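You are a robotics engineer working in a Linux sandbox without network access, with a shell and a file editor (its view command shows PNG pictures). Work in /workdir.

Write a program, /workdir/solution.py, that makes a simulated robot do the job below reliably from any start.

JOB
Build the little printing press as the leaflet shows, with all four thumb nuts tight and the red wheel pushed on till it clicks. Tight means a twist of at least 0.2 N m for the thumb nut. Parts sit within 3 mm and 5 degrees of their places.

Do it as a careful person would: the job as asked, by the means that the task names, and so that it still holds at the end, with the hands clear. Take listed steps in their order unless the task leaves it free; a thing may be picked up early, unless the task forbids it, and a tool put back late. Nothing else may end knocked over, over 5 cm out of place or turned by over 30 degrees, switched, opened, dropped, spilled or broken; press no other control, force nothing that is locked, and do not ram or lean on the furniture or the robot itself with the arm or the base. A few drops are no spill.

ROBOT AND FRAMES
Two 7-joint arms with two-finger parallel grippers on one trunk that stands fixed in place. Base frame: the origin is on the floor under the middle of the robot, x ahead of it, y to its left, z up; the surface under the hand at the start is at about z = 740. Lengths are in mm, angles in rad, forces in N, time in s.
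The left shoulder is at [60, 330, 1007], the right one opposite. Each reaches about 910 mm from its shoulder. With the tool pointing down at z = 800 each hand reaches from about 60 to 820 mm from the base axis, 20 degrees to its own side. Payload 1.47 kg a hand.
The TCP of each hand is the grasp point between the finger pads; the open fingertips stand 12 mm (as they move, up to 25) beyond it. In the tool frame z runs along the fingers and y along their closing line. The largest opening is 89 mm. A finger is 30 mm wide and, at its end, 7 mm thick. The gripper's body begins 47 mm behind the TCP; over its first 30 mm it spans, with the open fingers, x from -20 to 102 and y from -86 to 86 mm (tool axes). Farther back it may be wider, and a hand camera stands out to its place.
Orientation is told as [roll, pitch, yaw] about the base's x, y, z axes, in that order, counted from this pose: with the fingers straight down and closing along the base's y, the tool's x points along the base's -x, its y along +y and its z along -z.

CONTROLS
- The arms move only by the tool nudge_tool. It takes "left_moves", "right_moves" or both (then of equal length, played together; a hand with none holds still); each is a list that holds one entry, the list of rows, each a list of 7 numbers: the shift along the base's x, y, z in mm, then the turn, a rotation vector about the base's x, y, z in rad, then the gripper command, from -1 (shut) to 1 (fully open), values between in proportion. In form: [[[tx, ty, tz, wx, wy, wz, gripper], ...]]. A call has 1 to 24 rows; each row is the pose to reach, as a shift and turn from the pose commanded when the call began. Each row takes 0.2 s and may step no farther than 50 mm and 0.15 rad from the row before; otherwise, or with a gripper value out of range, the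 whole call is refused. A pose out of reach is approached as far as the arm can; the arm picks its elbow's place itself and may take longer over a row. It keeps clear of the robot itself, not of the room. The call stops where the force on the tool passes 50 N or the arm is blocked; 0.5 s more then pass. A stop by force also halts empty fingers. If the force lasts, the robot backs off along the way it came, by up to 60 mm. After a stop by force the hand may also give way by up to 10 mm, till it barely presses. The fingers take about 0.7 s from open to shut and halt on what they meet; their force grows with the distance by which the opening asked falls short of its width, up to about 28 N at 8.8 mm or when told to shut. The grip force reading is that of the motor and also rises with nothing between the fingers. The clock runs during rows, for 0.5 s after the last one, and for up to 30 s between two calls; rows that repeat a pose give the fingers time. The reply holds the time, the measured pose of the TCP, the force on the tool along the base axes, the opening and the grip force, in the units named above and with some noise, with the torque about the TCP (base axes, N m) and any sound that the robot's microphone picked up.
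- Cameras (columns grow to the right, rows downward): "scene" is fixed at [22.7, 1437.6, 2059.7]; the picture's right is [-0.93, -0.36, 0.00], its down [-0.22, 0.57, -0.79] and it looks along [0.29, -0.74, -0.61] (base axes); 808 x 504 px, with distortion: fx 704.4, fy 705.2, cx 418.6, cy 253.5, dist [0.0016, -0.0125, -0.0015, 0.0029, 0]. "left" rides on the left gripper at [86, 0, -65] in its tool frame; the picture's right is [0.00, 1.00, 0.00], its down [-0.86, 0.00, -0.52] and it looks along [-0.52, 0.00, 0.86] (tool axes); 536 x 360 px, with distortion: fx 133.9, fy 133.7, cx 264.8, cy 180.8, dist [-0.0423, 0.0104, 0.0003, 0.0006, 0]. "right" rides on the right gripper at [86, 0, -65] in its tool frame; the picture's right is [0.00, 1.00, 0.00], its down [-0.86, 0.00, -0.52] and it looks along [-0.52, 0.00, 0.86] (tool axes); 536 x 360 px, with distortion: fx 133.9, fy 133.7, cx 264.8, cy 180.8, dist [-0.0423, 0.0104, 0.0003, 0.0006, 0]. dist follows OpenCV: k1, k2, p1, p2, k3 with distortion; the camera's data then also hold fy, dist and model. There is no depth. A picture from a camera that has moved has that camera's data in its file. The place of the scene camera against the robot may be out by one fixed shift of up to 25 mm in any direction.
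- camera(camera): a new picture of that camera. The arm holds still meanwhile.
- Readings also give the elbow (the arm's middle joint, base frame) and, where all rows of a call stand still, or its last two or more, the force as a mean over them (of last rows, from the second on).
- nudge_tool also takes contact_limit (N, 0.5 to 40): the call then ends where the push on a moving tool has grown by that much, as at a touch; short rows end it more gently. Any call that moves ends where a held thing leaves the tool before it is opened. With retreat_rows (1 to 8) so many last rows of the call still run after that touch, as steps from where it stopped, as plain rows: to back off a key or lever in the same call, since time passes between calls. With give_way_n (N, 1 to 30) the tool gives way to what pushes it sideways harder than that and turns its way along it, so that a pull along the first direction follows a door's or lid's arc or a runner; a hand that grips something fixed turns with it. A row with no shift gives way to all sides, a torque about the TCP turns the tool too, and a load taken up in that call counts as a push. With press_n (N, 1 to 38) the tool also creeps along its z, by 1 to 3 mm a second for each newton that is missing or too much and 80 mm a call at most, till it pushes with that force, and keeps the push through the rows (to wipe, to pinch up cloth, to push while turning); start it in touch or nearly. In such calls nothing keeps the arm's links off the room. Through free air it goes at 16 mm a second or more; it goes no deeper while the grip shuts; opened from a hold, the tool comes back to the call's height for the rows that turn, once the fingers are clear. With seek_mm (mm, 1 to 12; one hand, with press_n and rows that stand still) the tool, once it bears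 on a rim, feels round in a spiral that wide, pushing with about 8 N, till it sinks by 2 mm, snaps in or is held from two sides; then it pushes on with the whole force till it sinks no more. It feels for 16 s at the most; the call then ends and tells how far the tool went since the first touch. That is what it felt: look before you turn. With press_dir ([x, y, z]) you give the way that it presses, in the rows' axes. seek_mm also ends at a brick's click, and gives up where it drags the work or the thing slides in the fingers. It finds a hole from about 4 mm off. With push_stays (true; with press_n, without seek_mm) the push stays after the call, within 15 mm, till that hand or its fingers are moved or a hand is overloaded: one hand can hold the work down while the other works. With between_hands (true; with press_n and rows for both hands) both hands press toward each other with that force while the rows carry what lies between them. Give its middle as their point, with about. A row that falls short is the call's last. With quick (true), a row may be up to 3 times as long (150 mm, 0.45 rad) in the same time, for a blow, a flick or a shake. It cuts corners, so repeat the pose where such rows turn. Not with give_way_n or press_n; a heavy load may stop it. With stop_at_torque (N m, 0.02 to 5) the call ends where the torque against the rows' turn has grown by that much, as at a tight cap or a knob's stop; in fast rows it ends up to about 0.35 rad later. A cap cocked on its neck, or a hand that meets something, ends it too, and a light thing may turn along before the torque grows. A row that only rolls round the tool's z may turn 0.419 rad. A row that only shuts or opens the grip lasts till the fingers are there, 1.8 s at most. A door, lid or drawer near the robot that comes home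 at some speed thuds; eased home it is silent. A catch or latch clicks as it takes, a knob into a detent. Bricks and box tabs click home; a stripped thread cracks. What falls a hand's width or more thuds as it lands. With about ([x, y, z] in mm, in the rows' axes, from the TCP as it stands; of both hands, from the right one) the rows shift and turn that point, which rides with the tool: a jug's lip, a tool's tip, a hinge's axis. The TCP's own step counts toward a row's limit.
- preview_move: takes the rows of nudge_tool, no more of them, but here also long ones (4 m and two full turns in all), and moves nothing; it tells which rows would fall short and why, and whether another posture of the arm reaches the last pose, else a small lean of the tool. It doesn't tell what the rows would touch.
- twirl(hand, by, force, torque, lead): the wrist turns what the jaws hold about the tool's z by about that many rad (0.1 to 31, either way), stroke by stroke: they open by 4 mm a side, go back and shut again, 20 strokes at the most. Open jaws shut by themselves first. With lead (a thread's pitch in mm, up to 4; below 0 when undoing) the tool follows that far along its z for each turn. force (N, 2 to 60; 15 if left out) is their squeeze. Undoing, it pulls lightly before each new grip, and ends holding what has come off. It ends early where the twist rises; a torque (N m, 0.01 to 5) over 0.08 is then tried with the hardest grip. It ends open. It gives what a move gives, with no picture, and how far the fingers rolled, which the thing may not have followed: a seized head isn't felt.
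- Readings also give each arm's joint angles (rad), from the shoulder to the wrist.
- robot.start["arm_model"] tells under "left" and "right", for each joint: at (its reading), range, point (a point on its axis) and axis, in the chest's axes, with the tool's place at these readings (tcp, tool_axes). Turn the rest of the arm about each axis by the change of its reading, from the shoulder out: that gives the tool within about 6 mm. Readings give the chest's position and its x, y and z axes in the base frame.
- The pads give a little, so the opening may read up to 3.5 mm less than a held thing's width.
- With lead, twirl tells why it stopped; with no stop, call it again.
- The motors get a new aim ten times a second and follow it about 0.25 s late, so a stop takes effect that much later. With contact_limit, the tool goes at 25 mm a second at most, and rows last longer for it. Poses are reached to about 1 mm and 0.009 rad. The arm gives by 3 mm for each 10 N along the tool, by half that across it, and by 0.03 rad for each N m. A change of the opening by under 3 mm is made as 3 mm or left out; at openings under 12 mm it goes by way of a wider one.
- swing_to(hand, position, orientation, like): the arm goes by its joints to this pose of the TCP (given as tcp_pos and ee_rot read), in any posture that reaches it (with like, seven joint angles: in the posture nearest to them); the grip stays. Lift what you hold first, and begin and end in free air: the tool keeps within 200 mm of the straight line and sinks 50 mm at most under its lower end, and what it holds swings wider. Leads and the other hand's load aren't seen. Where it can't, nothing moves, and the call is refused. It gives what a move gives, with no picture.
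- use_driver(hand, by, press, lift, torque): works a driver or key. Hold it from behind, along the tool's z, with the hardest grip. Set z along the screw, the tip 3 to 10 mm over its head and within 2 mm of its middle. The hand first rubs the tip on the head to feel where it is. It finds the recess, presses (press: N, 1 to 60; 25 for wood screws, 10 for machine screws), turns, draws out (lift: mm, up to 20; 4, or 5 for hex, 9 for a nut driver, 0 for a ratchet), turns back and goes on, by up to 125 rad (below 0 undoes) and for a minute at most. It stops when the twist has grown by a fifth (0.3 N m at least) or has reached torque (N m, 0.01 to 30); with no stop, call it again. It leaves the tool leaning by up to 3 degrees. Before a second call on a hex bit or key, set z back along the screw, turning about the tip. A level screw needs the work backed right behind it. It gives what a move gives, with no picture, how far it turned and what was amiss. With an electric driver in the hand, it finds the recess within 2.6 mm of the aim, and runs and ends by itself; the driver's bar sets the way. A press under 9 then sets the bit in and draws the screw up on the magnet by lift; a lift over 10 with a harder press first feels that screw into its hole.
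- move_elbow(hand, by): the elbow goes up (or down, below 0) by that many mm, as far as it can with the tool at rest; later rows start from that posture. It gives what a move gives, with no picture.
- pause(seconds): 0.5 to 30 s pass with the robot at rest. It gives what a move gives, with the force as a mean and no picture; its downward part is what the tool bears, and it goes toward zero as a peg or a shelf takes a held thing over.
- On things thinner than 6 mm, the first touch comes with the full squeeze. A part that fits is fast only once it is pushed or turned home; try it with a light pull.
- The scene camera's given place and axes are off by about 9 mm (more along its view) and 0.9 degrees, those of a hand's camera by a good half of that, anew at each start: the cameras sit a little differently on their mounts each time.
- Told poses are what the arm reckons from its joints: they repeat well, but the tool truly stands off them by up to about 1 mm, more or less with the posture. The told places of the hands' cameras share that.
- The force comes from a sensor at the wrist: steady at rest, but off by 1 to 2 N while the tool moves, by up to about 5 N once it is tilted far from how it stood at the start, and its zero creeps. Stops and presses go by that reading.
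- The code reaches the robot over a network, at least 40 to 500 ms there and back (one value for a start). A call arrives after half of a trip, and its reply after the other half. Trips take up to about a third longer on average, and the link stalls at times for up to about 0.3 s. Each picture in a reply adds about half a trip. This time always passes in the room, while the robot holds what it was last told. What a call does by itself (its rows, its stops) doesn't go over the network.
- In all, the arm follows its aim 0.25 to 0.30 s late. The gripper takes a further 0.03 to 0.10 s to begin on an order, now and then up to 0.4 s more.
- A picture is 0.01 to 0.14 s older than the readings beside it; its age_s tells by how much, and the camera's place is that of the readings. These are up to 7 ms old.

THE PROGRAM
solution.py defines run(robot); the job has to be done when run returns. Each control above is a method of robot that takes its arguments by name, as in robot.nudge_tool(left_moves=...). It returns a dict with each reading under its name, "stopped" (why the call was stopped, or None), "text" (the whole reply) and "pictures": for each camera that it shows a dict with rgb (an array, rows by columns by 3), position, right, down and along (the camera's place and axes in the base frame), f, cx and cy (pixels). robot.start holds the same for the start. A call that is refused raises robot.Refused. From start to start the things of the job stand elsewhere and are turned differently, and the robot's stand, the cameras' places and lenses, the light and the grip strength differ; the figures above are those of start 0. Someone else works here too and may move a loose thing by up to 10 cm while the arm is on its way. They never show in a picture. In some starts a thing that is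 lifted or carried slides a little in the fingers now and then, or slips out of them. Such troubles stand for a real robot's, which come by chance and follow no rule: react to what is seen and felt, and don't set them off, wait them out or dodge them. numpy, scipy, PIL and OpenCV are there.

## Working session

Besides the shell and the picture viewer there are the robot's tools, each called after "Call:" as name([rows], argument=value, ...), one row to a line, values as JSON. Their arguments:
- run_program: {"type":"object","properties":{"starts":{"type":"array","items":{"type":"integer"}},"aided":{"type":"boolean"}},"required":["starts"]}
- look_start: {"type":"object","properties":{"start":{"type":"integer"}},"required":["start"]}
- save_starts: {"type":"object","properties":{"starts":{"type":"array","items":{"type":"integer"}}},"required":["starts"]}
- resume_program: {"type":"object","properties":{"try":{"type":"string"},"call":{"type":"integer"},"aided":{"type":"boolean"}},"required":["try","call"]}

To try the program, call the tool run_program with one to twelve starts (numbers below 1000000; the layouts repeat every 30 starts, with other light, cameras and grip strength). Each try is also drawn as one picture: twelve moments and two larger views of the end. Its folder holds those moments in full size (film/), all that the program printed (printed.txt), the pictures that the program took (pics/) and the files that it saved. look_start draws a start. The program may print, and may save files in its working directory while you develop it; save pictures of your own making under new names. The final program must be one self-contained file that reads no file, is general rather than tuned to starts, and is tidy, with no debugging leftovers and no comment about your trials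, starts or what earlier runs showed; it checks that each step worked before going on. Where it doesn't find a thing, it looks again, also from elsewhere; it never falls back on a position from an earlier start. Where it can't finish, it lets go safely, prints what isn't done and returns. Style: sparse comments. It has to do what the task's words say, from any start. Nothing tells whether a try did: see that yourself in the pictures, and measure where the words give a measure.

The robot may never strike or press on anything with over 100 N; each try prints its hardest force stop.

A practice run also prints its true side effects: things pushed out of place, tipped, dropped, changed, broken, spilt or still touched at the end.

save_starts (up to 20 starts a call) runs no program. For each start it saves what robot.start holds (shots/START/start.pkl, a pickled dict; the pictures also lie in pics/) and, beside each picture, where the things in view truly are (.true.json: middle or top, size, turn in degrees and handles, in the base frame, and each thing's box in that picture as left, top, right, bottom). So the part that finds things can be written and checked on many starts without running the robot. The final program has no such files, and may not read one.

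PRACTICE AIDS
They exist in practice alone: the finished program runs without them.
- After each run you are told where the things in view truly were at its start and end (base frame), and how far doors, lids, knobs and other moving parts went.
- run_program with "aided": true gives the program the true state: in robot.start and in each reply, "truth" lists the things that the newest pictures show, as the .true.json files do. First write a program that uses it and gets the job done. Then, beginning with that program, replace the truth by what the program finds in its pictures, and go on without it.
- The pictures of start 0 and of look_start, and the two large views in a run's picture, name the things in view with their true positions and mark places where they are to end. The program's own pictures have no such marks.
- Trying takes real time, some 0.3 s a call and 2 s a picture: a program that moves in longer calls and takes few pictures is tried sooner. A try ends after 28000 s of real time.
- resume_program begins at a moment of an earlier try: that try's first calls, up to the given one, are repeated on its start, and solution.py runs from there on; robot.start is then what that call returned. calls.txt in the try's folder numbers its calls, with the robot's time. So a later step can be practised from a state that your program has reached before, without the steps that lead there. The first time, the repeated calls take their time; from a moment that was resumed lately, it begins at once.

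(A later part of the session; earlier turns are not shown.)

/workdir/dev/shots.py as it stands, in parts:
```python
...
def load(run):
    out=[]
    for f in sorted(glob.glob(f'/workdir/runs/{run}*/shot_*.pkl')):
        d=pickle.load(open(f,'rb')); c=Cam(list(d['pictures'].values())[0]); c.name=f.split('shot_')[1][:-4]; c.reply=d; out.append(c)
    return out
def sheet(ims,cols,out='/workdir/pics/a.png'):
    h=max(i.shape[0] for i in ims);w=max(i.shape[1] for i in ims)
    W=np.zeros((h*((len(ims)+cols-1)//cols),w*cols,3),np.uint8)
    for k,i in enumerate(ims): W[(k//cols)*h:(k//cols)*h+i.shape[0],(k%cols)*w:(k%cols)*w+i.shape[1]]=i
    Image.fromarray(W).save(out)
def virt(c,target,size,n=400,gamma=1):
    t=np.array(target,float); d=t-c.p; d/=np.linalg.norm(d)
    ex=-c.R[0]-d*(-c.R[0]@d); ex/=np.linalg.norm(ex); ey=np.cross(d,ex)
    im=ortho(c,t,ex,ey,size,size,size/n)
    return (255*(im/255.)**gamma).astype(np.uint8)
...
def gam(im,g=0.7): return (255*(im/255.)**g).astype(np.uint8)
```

```bash
cd /workdir && cat dev/base.py dev/geo.py dev/shots.py dev/fitdev.py dev/m_frame.py dev/m_frames.py dev/t_ik.py
```

```text
import numpy as np, cv2, pickle, time
from scipy.spatial.transform import Rotation as Rot
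R0 = np.diag([-1.0, 1.0, -1.0])
def rv(v): return Rot.from_rotvec(v).as_matrix()
def Rx(a): return rv([a,0,0])
def Ry(a): return rv([0,a,0])
def Rz(a): return rv([0,0,a])
def logR(R): return Rot.from_matrix(R).as_rotvec()
def from_rpy(e): return Rot.from_euler('xyz', e).as_matrix() @ R0
def to_rpy(R): return Rot.from_matrix(R @ R0).as_euler('xyz')
class B:
    def __init__(s, robot):
        s.r = robot; s.last = robot.start; s.n = 0
        s.g = {'left':1.0,'right':1.0}
        s.log=[]
    def pose(s, h):
        return np.array(s.last[h+'_tcp_pos'],float), from_rpy(s.last[h+'_ee_rot'])
    def call(s, name, show=False, **k):
        t=time.time()
        r = getattr(s.r, name)(**k)
        if 'left_tcp_pos' in r: s.last = r
        if show or r.get('stopped'): print(name, {a:b for a,b in k.items() if 'moves' not in a}, '->', r['text'], list(r.get('pictures',{}) or {}), round(time.time()-t,2))
        return r
    def go(s, h, p, R=None, g=None, step=45, show=False, **k):
        if g is not None: s.g[h]=g
        for _ in range(4):
            p0,Rc = s.pose(h)
            d = np.array(p,float)-p0; w = logR((Rc if R is None else R)@Rc.T)
            n = int(max(1,np.ceil(np.linalg.norm(d)/step),np.ceil(np.linalg.norm(w)/0.14)))
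            rows=[[*(d*i/n),*(w*i/n),s.g[h]] for i in range(1,min(n,24)+1)]
            r=s.call('nudge_tool',show=show,**{h+'_moves':[[list(map(float,x)) for x in rows]]},**k)
            if n<=24 or r['stopped']: break
        return r
    def shot(s, h, tag=''):
        r=s.call('camera',camera=h)
        d={k:v for k,v in r.items()}
        pickle.dump(d,open(f'shot_{s.n:03d}_{h}_{tag}.pkl','wb')); s.n+=1
        return r
import numpy as np, cv2, json
from PIL import Image
class Cam:
    def __init__(s,d):
        if isinstance(d,str):
            f=d; d=json.load(open(f.replace('.png','.json'))); d['rgb']=np.array(Image.open(f).convert('RGB'))
        s.d=d; s.rgb=d.get('rgb')
        s.p=np.array(d['position'],float); R=np.array([d['right'],d['down'],d['along']],float)
        u,_,v=np.linalg.svd(R); s.R=u@v
        s.K=np.array([[d['f'],0,d['cx']],[0,d.get('fy',d['f']),d['cy']],[0,0,1]]); s.D=np.array(d.get('dist',[0]*5),float)
    def proj(s,P):
        P=np.atleast_2d(np.array(P,float)); q=(P-s.p)@s.R.T
        x=q[:,0]/q[:,2]; y=q[:,1]/q[:,2]; r2=x*x+y*y; k1,k2,p1,p2,k3=s.D
        f=1+k1*r2+k2*r2**2+k3*r2**3
        xd=x*f+2*p1*x*y+p2*(r2+2*x*x); yd=y*f+p1*(r2+2*y*y)+2*p2*x*y
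        return np.stack([xd*s.K[0,0]+s.K[0,2],yd*s.K[1,1]+s.K[1,2]],1)
    def ray(s,uv):
        uv=np.atleast_2d(np.array(uv,float))
        n=cv2.undistortPointsIter(uv[:,None,:],s.K,s.D,None,None,(3,50,1e-9))[:,0]
        d=np.c_[n,np.ones(len(n))]@s.R
        return d/np.linalg.norm(d,axis=1)[:,None]
    def onz(s,uv,z):
        d=s.ray(uv); return s.p+d*((z-s.p[2])/d[:,2])[:,None]
def tri(obs):
    A=np.zeros((3,3));b=np.zeros(3)
    for c,uv in obs:
        d=c.ray(uv)[0];M=np.eye(3)-np.outer(d,d);A+=M;b+=M@c.p
    return np.linalg.solve(A,b)
def ortho(c,o,ex,ey,w,h,res):
    xs=(np.arange(int(w/res))+.5)*res-w/2; ys=(np.arange(int(h/res))+.5)*res-h/2
    X,Y=np.meshgrid(xs,ys); P=np.array(o)+X.reshape(-1,1)*np.array(ex)+Y.reshape(-1,1)*np.array(ey)
    uv=c.proj(P).astype(np.float32); uv[((P-c.p)@c.R[2])<1]=-10
    uv=uv.reshape(*X.shape,2)
    return cv2.remap(c.rgb,uv[...,0],uv[...,1],cv2.INTER_CUBIC)
import glob,pickle,sys
from geo import *
def load(run):
    out=[]
    for f in sorted(glob.glob(f'/workdir/runs/{run}*/shot_*.pkl')):
        d=pickle.load(open(f,'rb')); c=Cam(list(d['pictures'].values())[0]); c.name=f.split('shot_')[1][:-4]; c.reply=d; out.append(c)
    return out
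def sheet(ims,cols,out='/workdir/pics/a.png'):
    h=max(i.shape[0] for i in ims);w=max(i.shape[1] for i in ims)
    W=np.zeros((h*((len(ims)+cols-1)//cols),w*cols,3),np.uint8)
    for k,i in enumerate(ims): W[(k//cols)*h:(k//cols)*h+i.shape[0],(k%cols)*w:(k%cols)*w+i.shape[1]]=i
    Image.fromarray(W).save(out)
def virt(c,target,size,n=400,gamma=1):
    t=np.array(target,float); d=t-c.p; d/=np.linalg.norm(d)
    ex=-c.R[0]-d*(-c.R[0]@d); ex/=np.linalg.norm(ex); ey=np.cross(d,ex)
    im=ortho(c,t,ex,ey,size,size,size/n)
    return (255*(im/255.)**gamma).astype(np.uint8)
def grid(im,w,h,res,step=10,x0=0,y0=0,flipy=True):
    im=im.copy()
    for v in np.arange(-300,301,step):
        px=int(round((v-x0+w/2)/res-.5))
        if 0<=px<im.shape[1]:
            im[:,px]=im[:,px]*0.6+np.array([255,255,255])*0.4; cv2.putText(im,str(v),(px+2,12),0,0.35,(255,0,0),1)
    for v in np.arange(-300,1001,step):
        py=int(round(((y0-v if flipy else v-y0)+h/2)/res-.5))
        if 0<=py<im.shape[0]:
            im[py]=im[py]*0.6+np.array([255,255,255])*0.4; cv2.putText(im,str(v),(2,py-2),0,0.35,(255,0,0),1)
    return im
def gam(im,g=0.7): return (255*(im/255.)**g).astype(np.uint8)
import sys,glob,pickle
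for f in ('a_math','b_solid'): exec(open(f'/workdir/dev/src/{f}.py').read())
from shots import load,sheet,virt,grid,gam,ortho,Cam
from PIL import Image
def project(c,Q):
    x=Q[:,0]/Q[:,2]; y=Q[:,1]/Q[:,2]; r2=x*x+y*y; k1,k2,p1,p2,k3=c.D
    f=1+k1*r2+k2*r2**2+k3*r2**3
    return np.stack([(x*f+2*p1*x*y+p2*(r2+2*x*x))*c.K[0,0]+c.K[0,2],(y*f+p1*(r2+2*y*y)+2*p2*x*y)*c.K[1,1]+c.K[1,2]],1)
def camT(c): return pose(c.p,c.R.T)
def visible(c,S,M,side=1.6):
    # M: model->camera
    o=inv(M)[:3,3]; Q=apply(M,S.points); ok=(Q[:,2]>15)
    uv=project(c,np.where(ok[:,None],Q,1)); H,W=c.rgb.shape[:2]
    ok&=(uv[:,0]>6)&(uv[:,0]<W-7)&(uv[:,1]>6)&(uv[:,1]<H-7)&(np.hypot(Q[:,0],Q[:,1])<2.6*Q[:,2])
    if c.K[0,0]<200: ok&=uv[:,1]<285
    i=np.nonzero(ok)[0]; d=S.points[i]-o; r=np.linalg.norm(d,axis=1); d/=r[:,None]
    t,_,_=S.cast(o,d); k=t>r-0.4; i,d,r=i[k],d[k],r[k]
    n=np.cross(d,S.tangents[i]); k=np.linalg.norm(n,axis=1)>0.25; i,d,r,n=i[k],d[k],r[k],unit(n[k])
    P=S.points[i]; uv=project(c,apply(M,P))
    tg=unit(project(c,apply(M,P+0.1*S.tangents[i]))-uv); nn=np.c_[-tg[:,1],tg[:,0]]
    sc=np.sum((project(c,apply(M,P+0.1*n))-uv)*nn,1)*10
    nn*=np.sign(sc)[:,None]; sc=np.abs(sc)
    hits=[S.cast(o,unit(P+n*(s/sc)[:,None]-o)) for s in (-side,-0.05,0.05,side)]
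    def same(a,b): return (S.stuff[a[1]]==S.stuff[b[1]])&((a[1]<0)|(np.sum(a[2]*b[2],1)>0.8)&(np.abs(np.minimum(a[0],1e5)-np.minimum(b[0],1e5))<15))
    k=~same(hits[1],hits[2])&same(hits[0],hits[1])&same(hits[2],hits[3])
    A,Bs=S.stuff[hits[1][1]],S.stuff[hits[2][1]]
    flip=hits[1][0]>hits[2][0]; nn[flip]*=-1; A,Bs=np.where(flip,Bs,A),np.where(flip,A,Bs)
    return i[k],uv[k],nn[k],A[k],Bs[k]
def feat(c,g):
    I=(c.rgb.astype(np.float32)/255)**g
    return I
def measure(c,uv,nn,R,g=1.0,sig=None):
    I=feat(c,g); s=np.arange(-R-1,R+1.01,0.25); tg=np.c_[-nn[:,1],nn[:,0]]
    prof=0
    for o in (-1,0,1):
        X=(uv[:,None]+s[None,:,None]*nn[:,None]+o*tg[:,None]).astype(np.float32)
        prof=prof+cv2.remap(I,X[...,0],X[...,1],cv2.INTER_CUBIC)/3
    D=prof[:,6:]-prof[:,:-6]; m=(prof[:,6:]+prof[:,:-6]).mean(2)/2; s=s[3:-3]
    G=np.linalg.norm(D,axis=2); rel=G/(np.maximum(m,0)+0.1**g)**0.5
    pk=(G[:,1:-1]>=G[:,2:])&(G[:,1:-1]>G[:,:-2])
    sc=np.where(pk,np.minimum(rel[:,1:-1],0.3)*np.exp(-0.5*(s[1:-1]/(sig or R*0.7))**2),0); j=sc.argmax(1)+1; a=np.arange(len(j))
    l,mm,r=G[a,j-1],G[a,j],G[a,j+1]; off=s[j]+0.25*0.5*(l-r)/np.minimum(l-2*mm+r,-1e-9)
    w=np.clip(rel[a,j]/0.12,0,1)**2*(sc.max(1)>0)
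    return off,w
def solve(build,place,th,sig,views,Rs=(5,4,3,2,2,1.5,1.5),g=1.0,step=3.0,names=None,keep=None,quiet=False):
    # build(th)->pieces ; place(th,k)->model->camera for view k
    th=np.array(th,float); th0=th.copy(); sig=np.array(sig,float)
    for R in Rs:
        S=Solid(build(th),step); obs=[]
        for k,c in enumerate(views):
            i,uv,nn,A,Bs=visible(c,S,place(th,k))
            if keep is not None:
                m=keep(A,Bs); i,uv,nn,A,Bs=i[m],uv[m],nn[m],A[m],Bs[m]
            if len(i)==0: obs.append(None); continue
            off,w=measure(c,uv,nn,R,g); obs.append((i,uv+nn*off[:,None],nn,w,A!=Bs))
        def res(t,C=None):
            C=np.concatenate([r.reshape(-1,3) for r,_ in build(t)]); P=C[S.ends[:,0]]*(1-S.share)+C[S.ends[:,1]]*S.share
            return np.concatenate([np.sum((project(c,apply(place(t,k),P[o[0]]))-o[1])*o[2],1) for k,(c,o) in enumerate(zip(views,obs)) if o])
        w0=np.concatenate([o[3] for o in obs if o]); r=res(th); J=np.array([(res(th+np.eye(len(th))[j]*sig[j]*1e-3)-r)*1e3 for j in range(len(th))]).T
        d=np.zeros(len(th))
        for it in range(8):
            e=r+J@d; w=w0/(1+(e/(R*0.2))**2)**2/0.5**2
            Hh=J.T@(J*w[:,None])+np.eye(len(th)); d=-np.linalg.solve(Hh,J.T@(w*r)+(th-th0)/sig)
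        th=th+d*sig
    e=res(th); sd=np.sqrt(np.diag(np.linalg.inv(Hh)))*sig
    if not quiet: print('n',len(e),'mad',np.median(np.abs(e[w0>0.5]))*1.48)
    if names:
        print(', '.join(f'{n}={v:.2f}±{s:.2f}' for n,v,s in zip(names,th,sd) if n))
    return th,obs,S
def overlay(c,S,M,z=4,pad=10):
    i,uv,nn,A,Bs=visible(c,S,M)
    x0,y0=np.maximum(uv.min(0)-pad,0).astype(int); x1,y1=(uv.max(0)+pad).astype(int)
    sub=c.rgb[y0:y1,x0:x1]
    if z>20: z=z/max(sub.shape[:2])
    im=gam(cv2.resize(sub,None,fx=z,fy=z,interpolation=cv2.INTER_CUBIC))
    for p,a,b in zip(uv,A,Bs): cv2.circle(im,tuple(np.round(((p-[x0,y0]+.5)*z-.5)*16).astype(int).tolist()),14,(255,0,0) if a!=b else (0,255,255),-1,cv2.LINE_AA,4)
    return im[::-1,::-1].copy()
from fitdev import *
S=load('006')
P=dict(cx=60,th=6,hl=105,zs=80,tw=54,zt=122,sw=10.5,zb=45,ny=82,nw=4.5,nz=63,z0=33,ch=2,cz=3,nc=3,ncz=6,sy=42,sr=3,sz=146)
N=list(P)
def build(t):
    p=dict(zip(N,t)); g=lambda *k:[p[a] for a in k]
    cx,th,hl,zs,tw,zt,sw,zb,ny,nw,nz,z0,ch,cz,nc,ncz,sy,sr,sz=[p[k] for k in N]
    out=[]
    for sx in (-1,1):
        lo,hi=sx*cx-th,sx*cx+th
        out.append(prism([(-hl,z0),(hl,z0),(hl,zb),(-hl,zb)],0,lo,hi,'green'))
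        for s in (-1,1):
            for o in ([(sw,zb-1),(tw,zb-1),(tw,zt),(sw+ch,zt),(sw,zt-cz)],[(tw-1,zb-1),(ny-nw,zb-1),(ny-nw,zs-ncz),(ny-nw-nc,zs),(tw-1,zs)],[(ny-nw-1,zb-1),(ny+nw+1,zb-1),(ny+nw+1,nz),(ny-nw-1,nz)],[(ny+nw,zb-1),(hl,zb-1),(hl,zs),(ny+nw+nc,zs),(ny+nw,zs-ncz)]):
                out.append(prism(np.array(o)*[s,1],0,lo,hi,'green'))
            out.append(rod(sr,2,zt-1,sz,'steel',(sx*cx,s*sy),12))
    return out
if __name__=='__main__':
    idx=[0,1,2,3,4,5,6,7,8,41,42,43,34]
    V=[S[i] for i in idx]; n=len(N)
    for per in (0,1):
      def place(t,k):
        h=6 if 'left' in V[k].name else 0
        e=t[n+15+6*k:n+21+6*k] if per else np.zeros(6)
        return inv(camT(V[k])@twist(t[n+3+h:n+9+h])@twist(e))@flat(t[n],t[n+1],740,t[n+2])
      if not per: t=list(P.values())+[650,-100,0]+[0]*12; sg=[0.05]*n+[5,5,.02]+[3,3,3,.005,.005,.005]*2; t,_,_=solve(build,place,t,sg,V,Rs=(8,6,5,4,3))
      for g in (1.0,):
        sg=[2]*n+[5,5,.02]+[3,3,3,.005,.005,.005]*2
        if per: t=list(t)+[0]*6*len(V); sg+=[.4,.4,.4,.001,.001,.001]*len(V)
        t,obs,So=solve(build,place,t,sg,V,names=N+['x','y','yaw']+['r']*6+['l']*6,g=g,Rs=(4,3,2,2,1.5,1.5))
        print(np.round(t[n+3:n+15],4))
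    print(np.round(t[n+15:].reshape(-1,6)*[1,1,1,1e3,1e3,1e3],2))
    for g in (2.2,0.5): solve(build,place,t,sg,V,names=N,g=g,Rs=(1.5,1.5))
    pickle.dump(t,open('frame0.pkl','wb'))
    sheet([overlay(V[k],So,place(t,k),900) for k in (0,8,10,5)],2)
from fitdev import *
import m_frame
from scipy.optimize import minimize
P=dict(cx=60,th=6,hl=104,zs=84,tw=54,zt=124,sw=10.4,zb=47,ny=80,nw=4.4,nz=66,z0=36,ch=3,cz=5,nc=3,ncz=4,sy=42,sr=3,sz=148)
pieces=m_frame.build(list(P.values())); green=[p for p in pieces if p[1]=='green']
def sil(c,pieces,M):
    m=np.zeros(c.rgb.shape[:2],np.uint8)
    for r,_ in pieces:
        uv=project(c,apply(M,r.reshape(-1,3))); cv2.fillConvexPoly(m,cv2.convexHull(np.round(uv*16).astype(np.int32)),1,8,4)
    return m
out={}
for s in range(30):
    st=pickle.load(open(f'/workdir/shots/{s}/start.pkl','rb'))
    V=[Cam(st['pictures'][h]) for h in ('left','right')]; Ms=[];pts=[]
    for c in V:
        I=cv2.GaussianBlur(c.rgb.astype(np.float32),(0,0),0.6)+3
        m=(I[...,1]>I[...,0]*1.15)&(I[...,1]>I[...,2]*1.05)&(I[...,1]>15); m[285:]=0
        vv,uu=np.nonzero(m); Pp=c.onz(np.c_[uu,vv],815); k=(Pp[:,0]<850)&(Pp[:,0]>400)&(np.abs(Pp[:,1])<450); m[vv[~k],uu[~k]]=0; pts.append(Pp[k])
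        Ms.append(np.where(m,1,np.where(c.rgb.max(2)<45,0,-0.7)))
    p=np.median(np.vstack(pts),0)
    f=lambda t:-sum((sil(c,green,inv(camT(c))@flat(t[0],t[1],740,t[2]/100))*m).sum() for c,m in zip(V,Ms))
    best=min((minimize(f,[p[0]+dx,p[1],a],method='Nelder-Mead',options=dict(initial_simplex=np.array([p[0]+dx,p[1],a])+np.vstack([np.zeros(3),np.eye(3)*20]),xatol=1,fatol=1)) for a in (-20,20) for dx in (0,-30)),key=lambda r:r.fun)
    t=best.x; F=flat(t[0],t[1],740,t[2]/100); out[s]=[t[0],t[1],t[2]/100]
    studs=apply(F,[[60,42,0],[60,-42,0]])[:,:2]
    d=[np.linalg.norm(studs-[60,sy],axis=1).round() for sy in (330,-330)]
    print(s,t[:2].round(),round(np.degrees(t[2]/100),1),round(best.fun),'far studs L',d[0],'R',d[1])
pickle.dump(out,open('frames_coarse.pkl','wb'))
from fitdev import *
import re
st=pickle.load(open('/workdir/shots/18/start.pkl','rb'))
class Ch:
    def __init__(s,h):
        m=st['arm_model'][h]; s.at=np.array(m['at']); s.pt=np.array(m['point'])+st['chest position']; s.ax=unit(np.array(m['axis'])); s.tool=pose(np.array(m['tcp'])+st['chest position'],np.array(m['tool_axes']).T); s.rng=np.array(m['range'])
    def fk(s,q):
        R=np.eye(3);t=np.zeros(3);A=[];P=[]
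        for a,p,d in zip(s.ax,s.pt,q-s.at):
            A.append(R@a);P.append(R@p+t); r=rot(a*d); t=t+R@(p-r@p); R=R@r
        T=pose(t,R)@s.tool; A=np.array(A);P=np.array(P)
        return T,np.vstack([np.cross(A,T[:3,3]-P).T,A.T]),P
def follow(ch,q,T1,W,k=0,n=30):
    T0=ch.fk(q)[0]; w=rotvec(T1[:3,:3]@T0[:3,:3].T); d=T1[:3,3]-T0[:3,3]
    for i in range(1,n+1):
        G=pose(T0[:3,3]+d*i/n,rot(w*i/n)@T0[:3,:3])
        for _ in range(2):
            T,J,P=ch.fk(q); e=np.r_[G[:3,3]-T[:3,3],rotvec(G[:3,:3]@T[:3,:3].T)]; sc=np.r_[[1e-3]*3,[.3]*3]
            Jw=J*sc[:,None]*W; q=q+W*(Jw.T@np.linalg.solve(Jw@Jw.T+1e-5*np.eye(6),e*sc))
    return q
L=[]
for l in open(glob.glob('../runs/007*/printed.txt')[0]):
    a=re.findall(r'\[[-0-9., ]+\]',l.split(' t ')[0])
    if len(a)>=4 and l.split()[0] in('back','cal','w','st'): L.append(('left' if '"left j' in l else 'right',)+tuple(np.array(eval(x)) for x in a[-4:]))
for W in (np.ones(7),):
  for a,b in zip(L,L[1:]):
    if a[0]!=b[0]: continue
    ch=Ch(a[0]); T1=pose(b[1],Rotation.from_euler('xyz',b[2]).as_matrix()@DOWN)
    q=follow(ch,a[3],T1,W)
    print(a[0],np.round(apart(ch.fk(b[3])[0],T1),3),'real d',(b[3]-a[3]).round(2),'err',(q-b[3]).round(2))
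```

View /workdir/start0/pics/000_scene.png

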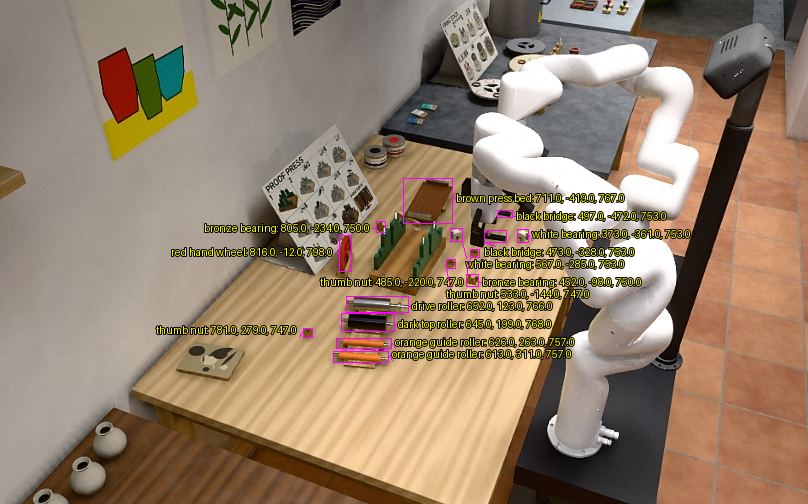

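```bash
cd /workdir/dev && python -c "
import json,glob
t=json.load(open(glob.glob('/workdir/shots/0/**/*scene*.true.json',recursive=True)[0]))
print(json.dumps(t)[:6000])
"; ls ../shots/0 ../shots/0/pics ../runs/006_start0 | head -90; cat ../runs/006_start0/printed.txt | tail -60 | cut -c1-220
```

```text
{"time_s": 0.0, "things": [{"name": "bronze bearing", "centre": [452.0, -98.0, 750.0], "size": [30.0, 19.0, 20.0], "yaw": 0.0, "tilt": 0, "foot_top_z": [740.0, 760.0], "box": [466, 274, 478, 286]}, {"name": "white bearing", "centre": [373.0, -361.0, 753.0], "size": [30.0, 19.0, 26.0], "yaw": -21.0, "tilt": 0, "foot_top_z": [740.0, 766.0], "box": [517, 229, 528, 242]}, {"name": "black bridge", "centre": [473.0, -328.0, 753.0], "size": [108.0, 20.0, 26.0], "yaw": -170.0, "tilt": 0, "foot_top_z": [740.0, 766.0], "box": [484, 230, 506, 242]}, {"name": "bronze bearing", "centre": [805.0, -234.0, 750.0], "size": [30.0, 19.0, 20.0], "yaw": -43.0, "tilt": 0, "foot_top_z": [740.0, 760.0], "box": [376, 221, 385, 232]}, {"name": "white bearing", "centre": [567.0, -285.0, 753.0], "size": [30.0, 19.0, 26.0], "yaw": 48.0, "tilt": 0, "foot_top_z": [740.0, 766.0], "box": [450, 228, 462, 241]}, {"name": "black bridge", "centre": [497.0, -472.0, 753.0], "size": [108.0, 20.0, 26.0], "yaw": -180.0, "tilt": 0, "foot_top_z": [740.0, 766.0], "box": [497, 210, 512, 217]}, {"name": "drive roller", "centre": [652.0, 123.0, 766.0], "size": [36.0, 36.0, 170.0], "yaw": -74.0, "tilt": 90, "foot_top_z": [748.0, 784.0], "box": [346, 296, 408, 312]}, {"name": "dark top roller", "centre": [645.0, 199.0, 768.0], "size": [40.0, 40.0, 142.0], "yaw": -74.0, "tilt": 90, "foot_top_z": [748.0, 788.0], "box": [341, 313, 394, 331]}, {"name": "orange guide roller", "centre": [626.0, 263.0, 757.0], "size": [18.0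, 18.0, 142.0], "yaw": -74.0, "tilt": 90, "foot_top_z": [748.0, 766.0], "box": [336, 338, 391, 348]}, {"name": "orange guide roller", "centre": [613.0, 311.0, 757.0], "size": [18.0, 18.0, 142.0], "yaw": -74.0, "tilt": 90, "foot_top_z": [748.0, 766.0], "box": [333, 351, 388, 362]}, {"name": "brown press bed", "centre": [711.0, -419.0, 767.0], "size": [220.0, 106.0, 22.0], "yaw": -85.0, "tilt": 0, "foot_top_z": [756.0, 778.0], "box": [403, 178, 452, 223]}, {"name": "thumb nut", "centre": [485.0, -220.0, 747.0], "size": [25.0, 25.0, 15.0], "yaw": 1.0, "tilt": 0, "foot_top_z": [740.0, 755.0], "box": [470, 249, 479, 257]}, {"name": "thumb nut", "centre": [533.0, -144.0, 747.0], "size": [25.0, 25.0, 15.0], "yaw": 125.0, "tilt": 0, "foot_top_z": [740.0, 755.0], "box": [446, 259, 455, 268]}, {"name": "thumb nut", "centre": [781.0, 279.0, 747.0], "size": [25.0, 25.0, 15.0], "yaw": -135.0, "tilt": 0, "foot_top_z": [740.0, 755.0], "box": [303, 328, 312, 337]}, {"name": "red hand wheel", "centre": [816.0, -12.0, 798.0], "size": [105.0, 104.0, 22.0], "yaw": -76.0, "tilt": 90, "foot_top_z": [746.0, 850.0], "box": [339, 235, 351, 271]}]}
../runs/006_start0:
calls.txt
film
film.png
pics
printed.txt
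shot_000_right_f1.pkl
shot_001_right_f2.pkl
shot_002_right_f3.pkl
shot_003_right_f4.pkl
shot_004_right_f5.pkl
shot_005_right_f6.pkl
shot_006_right_f7.pkl
shot_007_right_f8.pkl
shot_008_right_f9.pkl
shot_009_right_bz.pkl
shot_010_right_bz.pkl
shot_011_right_bz.pkl
shot_012_right_bz.pkl
shot_013_right_bz.pkl
shot_014_right_wh.pkl
shot_015_right_wh.pkl
shot_016_right_wh.pkl
shot_017_right_wh.pkl
shot_018_right_wh.pkl
shot_019_right_br.pkl
shot_020_right_br.pkl
shot_021_right_br.pkl
shot_022_right_br.pkl
shot_023_right_br.pkl
shot_024_right_nut.pkl
shot_025_right_nut.pkl
shot_026_right_nut.pkl
shot_027_right_nut.pkl
shot_028_right_nut.pkl
shot_029_right_bed.pkl
shot_030_right_bed.pkl
shot_031_right_bed.pkl
shot_032_right_bed.pkl
shot_033_left_rol.pkl
shot_034_left_rol.pkl
shot_035_left_rol.pkl
shot_036_left_rol.pkl
shot_037_left_rol.pkl
shot_038_left_rol.pkl
shot_039_left_rol.pkl
shot_040_left_rol.pkl
shot_041_left_wheel.pkl
shot_042_left_wheel.pkl
shot_043_left_wheel.pkl
solution.py

../shots/0:
pics
start.pkl

../shots/0/pics:
000_left.json
000_left.png
000_left.true.json
000_right.json
000_right.png
000_right.true.json
000_scene.json
000_scene.png
000_scene.true.json
nudge_tool {} -> time_s: 8.2
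left_tcp_pos: [399.8, 399.8, 1050.1]
left_ee_rot: [0.0, 0.0, 0.0]
left_force: [0.1, 0.1, 0.1]
left_ft_torque: [-0.01, 0.01, 0.0]
left_finger_gap: 88.7
left_gripper_force: 0.0
left_joint angles: [0.735, -0.637, -0.7, 2.213, -0.396, 1.452, -2.951]
left_elbow: [-23.1, 450.0, 1267.0]
right_tcp_pos: [571.3, -100.4, 885.7]
right_ee_rot: [0.007, -0.25, 0.025]
right_force: [-2.7, -2.6, 2.2]
right_ft_torque: [0.13, -0.06, 0.16]
right_finger_gap: 90.1
right_gripper_force: 1.5
right_joint angles: [1.269, 0.374, -0.867, 2.044, 0.309, 0.637, -2.927]
right_elbow: [139.8, -210.0, 1267.0]
right joints allow a turn about the tool's z of: [6.283, -0.175]
chest position: [-0.0, 0.1, 1006.9]
chest axes: [[1.0, 0.0, 0.0001], [0.0, 1.0, 0.0], [-0.0001, 0.0, 1.0]]
stops so far: 1, the hardest at 50 N
stopped in row 3 (right hand): the force on the tool passed its limit at 50 N (the readings are from after the stop); the commanded pose is now the measured one [] 1.39
SHORT f1 [ 595.84484987 -105.          882.99794304] [ 571.3 -100.4  885.7] ['chest axes: [[1.0, 0.0, 0.0001], [0.0, 1.0, 0.0], [-0.0001, 0.0, 1.0]]', 'stops so far: 1, the hardest at 50 N', 'stopped in row 3 (right hand
nudge_tool {} -> time_s: 10.1
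left_tcp_pos: [400.2, 399.9, 1049.9]
left_ee_rot: [0.0, 0.0, 0.0]
left_force: [0.5, 0.3, 0.1]
left_ft_torque: [-0.04, 0.05, 0.0]
left_finger_gap: 88.7
left_gripper_force: 0.2
left_joint angles: [0.735, -0.637, -0.7, 2.213, -0.396, 1.452, -2.951]
left_elbow: [-22.0, 449.9, 1267.1]
right_tcp_pos: [573.0, -71.8, 866.2]
right_ee_rot: [0.026, -0.342, -0.21]
right_force: [-5.1, -1.9, 5.2]
right_ft_torque: [0.14, -0.06, 0.12]
right_finger_gap: 86.0
right_gripper_force: 0.0
right_joint angles: [1.374, 0.48, -0.904, 2.051, 0.3, 0.527, -2.599]
right_elbow: [132.9, -176.8, 1252.1]
right joints allow a turn about the tool's z of: [6.109, -0.873]
chest position: [0.3, 0.3, 1006.9]
chest axes: [[1.0, -0.0001, -0.0001], [0.0001, 1.0, -0.0003], [0.0001, 0.0003, 1.0]]
stops so far: 2, the hardest at 54 N
stopped in row 3 (right hand): the force on the tool passed its limit at 54 N (the readings are from after the stop); the commanded pose is now the measured one [] 1.09
SHORT f2 [ 595.94110644 -104.36310959  862.99794304] [573.  -71.8 866.2] ['chest axes: [[1.0, -0.0001, -0.0001], [0.0001, 1.0, -0.0003], [0.0001, 0.0003, 1.0]]', 'stops so far: 2, the hardest at 54 N', 'stopped in row 3 
SHORT bz [537.61675531 -98.         784.99926561] [531.  -97.2 782.2] ['chest position: [-0.3, -0.0, 1006.9]', 'chest axes: [[1.0, 0.0, 0.0004], [0.0, 1.0, 0.0001], [-0.0004, -0.0001, 1.0]]', 'stops so far: 2, the hardes
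SHORT nut [ 570.61675531 -220.          781.99926561] [ 563.9 -218.6  779.2] ['chest position: [-0.2, 0.1, 1006.9]', 'chest axes: [[1.0, 0.0, 0.0004], [0.0, 1.0, 0.0], [-0.0004, 0.0, 1.0]]', 'stops so far: 2, the hardest
```

```bash
cd /workdir/dev && python -c "
from shots import *
S=load('006')
sheet([gam(S[i].rgb[::-1,::-1].copy()) for i in (29,30,31,33,35,37,39,41,42)],3)
print([S[i].name for i in range(len(S))])
"
```

```text
['000_right_f1', '001_right_f2', '002_right_f3', '003_right_f4', '004_right_f5', '005_right_f6', '006_right_f7', '007_right_f8', '008_right_f9', '009_right_bz', '010_right_bz', '011_right_bz', '012_right_bz', '013_right_bz', '014_right_wh', '015_right_wh', '016_right_wh', '017_right_wh', '018_right_wh', '019_right_br', '020_right_br', '021_right_br', '022_right_br', '023_right_br', '024_right_nut', '025_right_nut', '026_right_nut', '027_right_nut', '028_right_nut', '029_right_bed', '030_right_bed', '031_right_bed', '032_right_bed', '033_left_rol', '034_left_rol', '035_left_rol', '036_left_rol', '037_left_rol', '038_left_rol', '039_left_rol', '040_left_rol', '041_left_wheel', '042_left_wheel', '043_left_wheel']
```

View /workdir/pics/a.png

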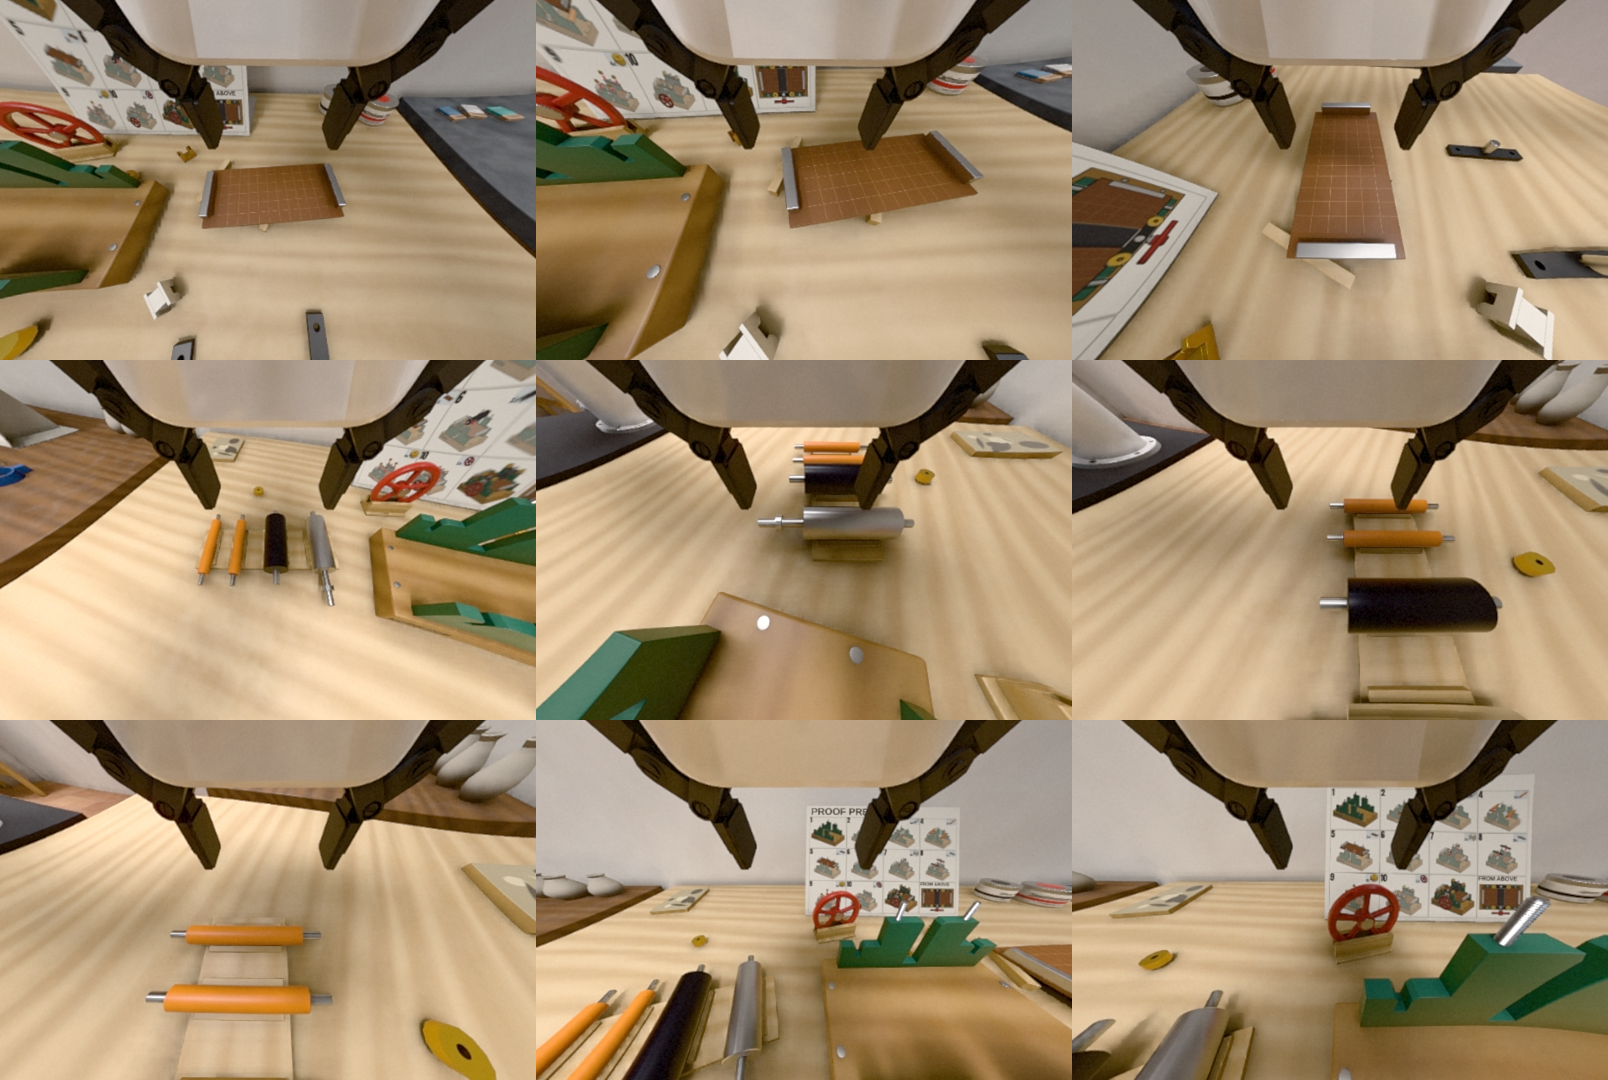

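```bash
cd /workdir/dev && python -c "
from shots import *
S=load('005')
print([s.name for s in S])
sheet([gam(s.rgb[::-1,::-1].copy()) for s in S][:12],3)
S=load('006')
T={'bz':(452,-98,750),'wh':(567,-285,753),'br':(473,-328,753),'nut':(485,-220,747)}
ims=[]
for s in S[9:29]:
    k=s.name.split('_')[-1]
    ims.append(gam(virt(s,T[k],130 if k=='br' else 60,300)))
sheet(ims,5,'/workdir/pics/b.png')
"; ls ../pics
```

```text
['000_right_l', '001_right_l', '002_right_l', '003_right_l', '004_right_l', '005_right_l', '006_right_l', '007_right_l', '008_right_l', '009_right_l', '010_right_l']
a.png
b.png
```

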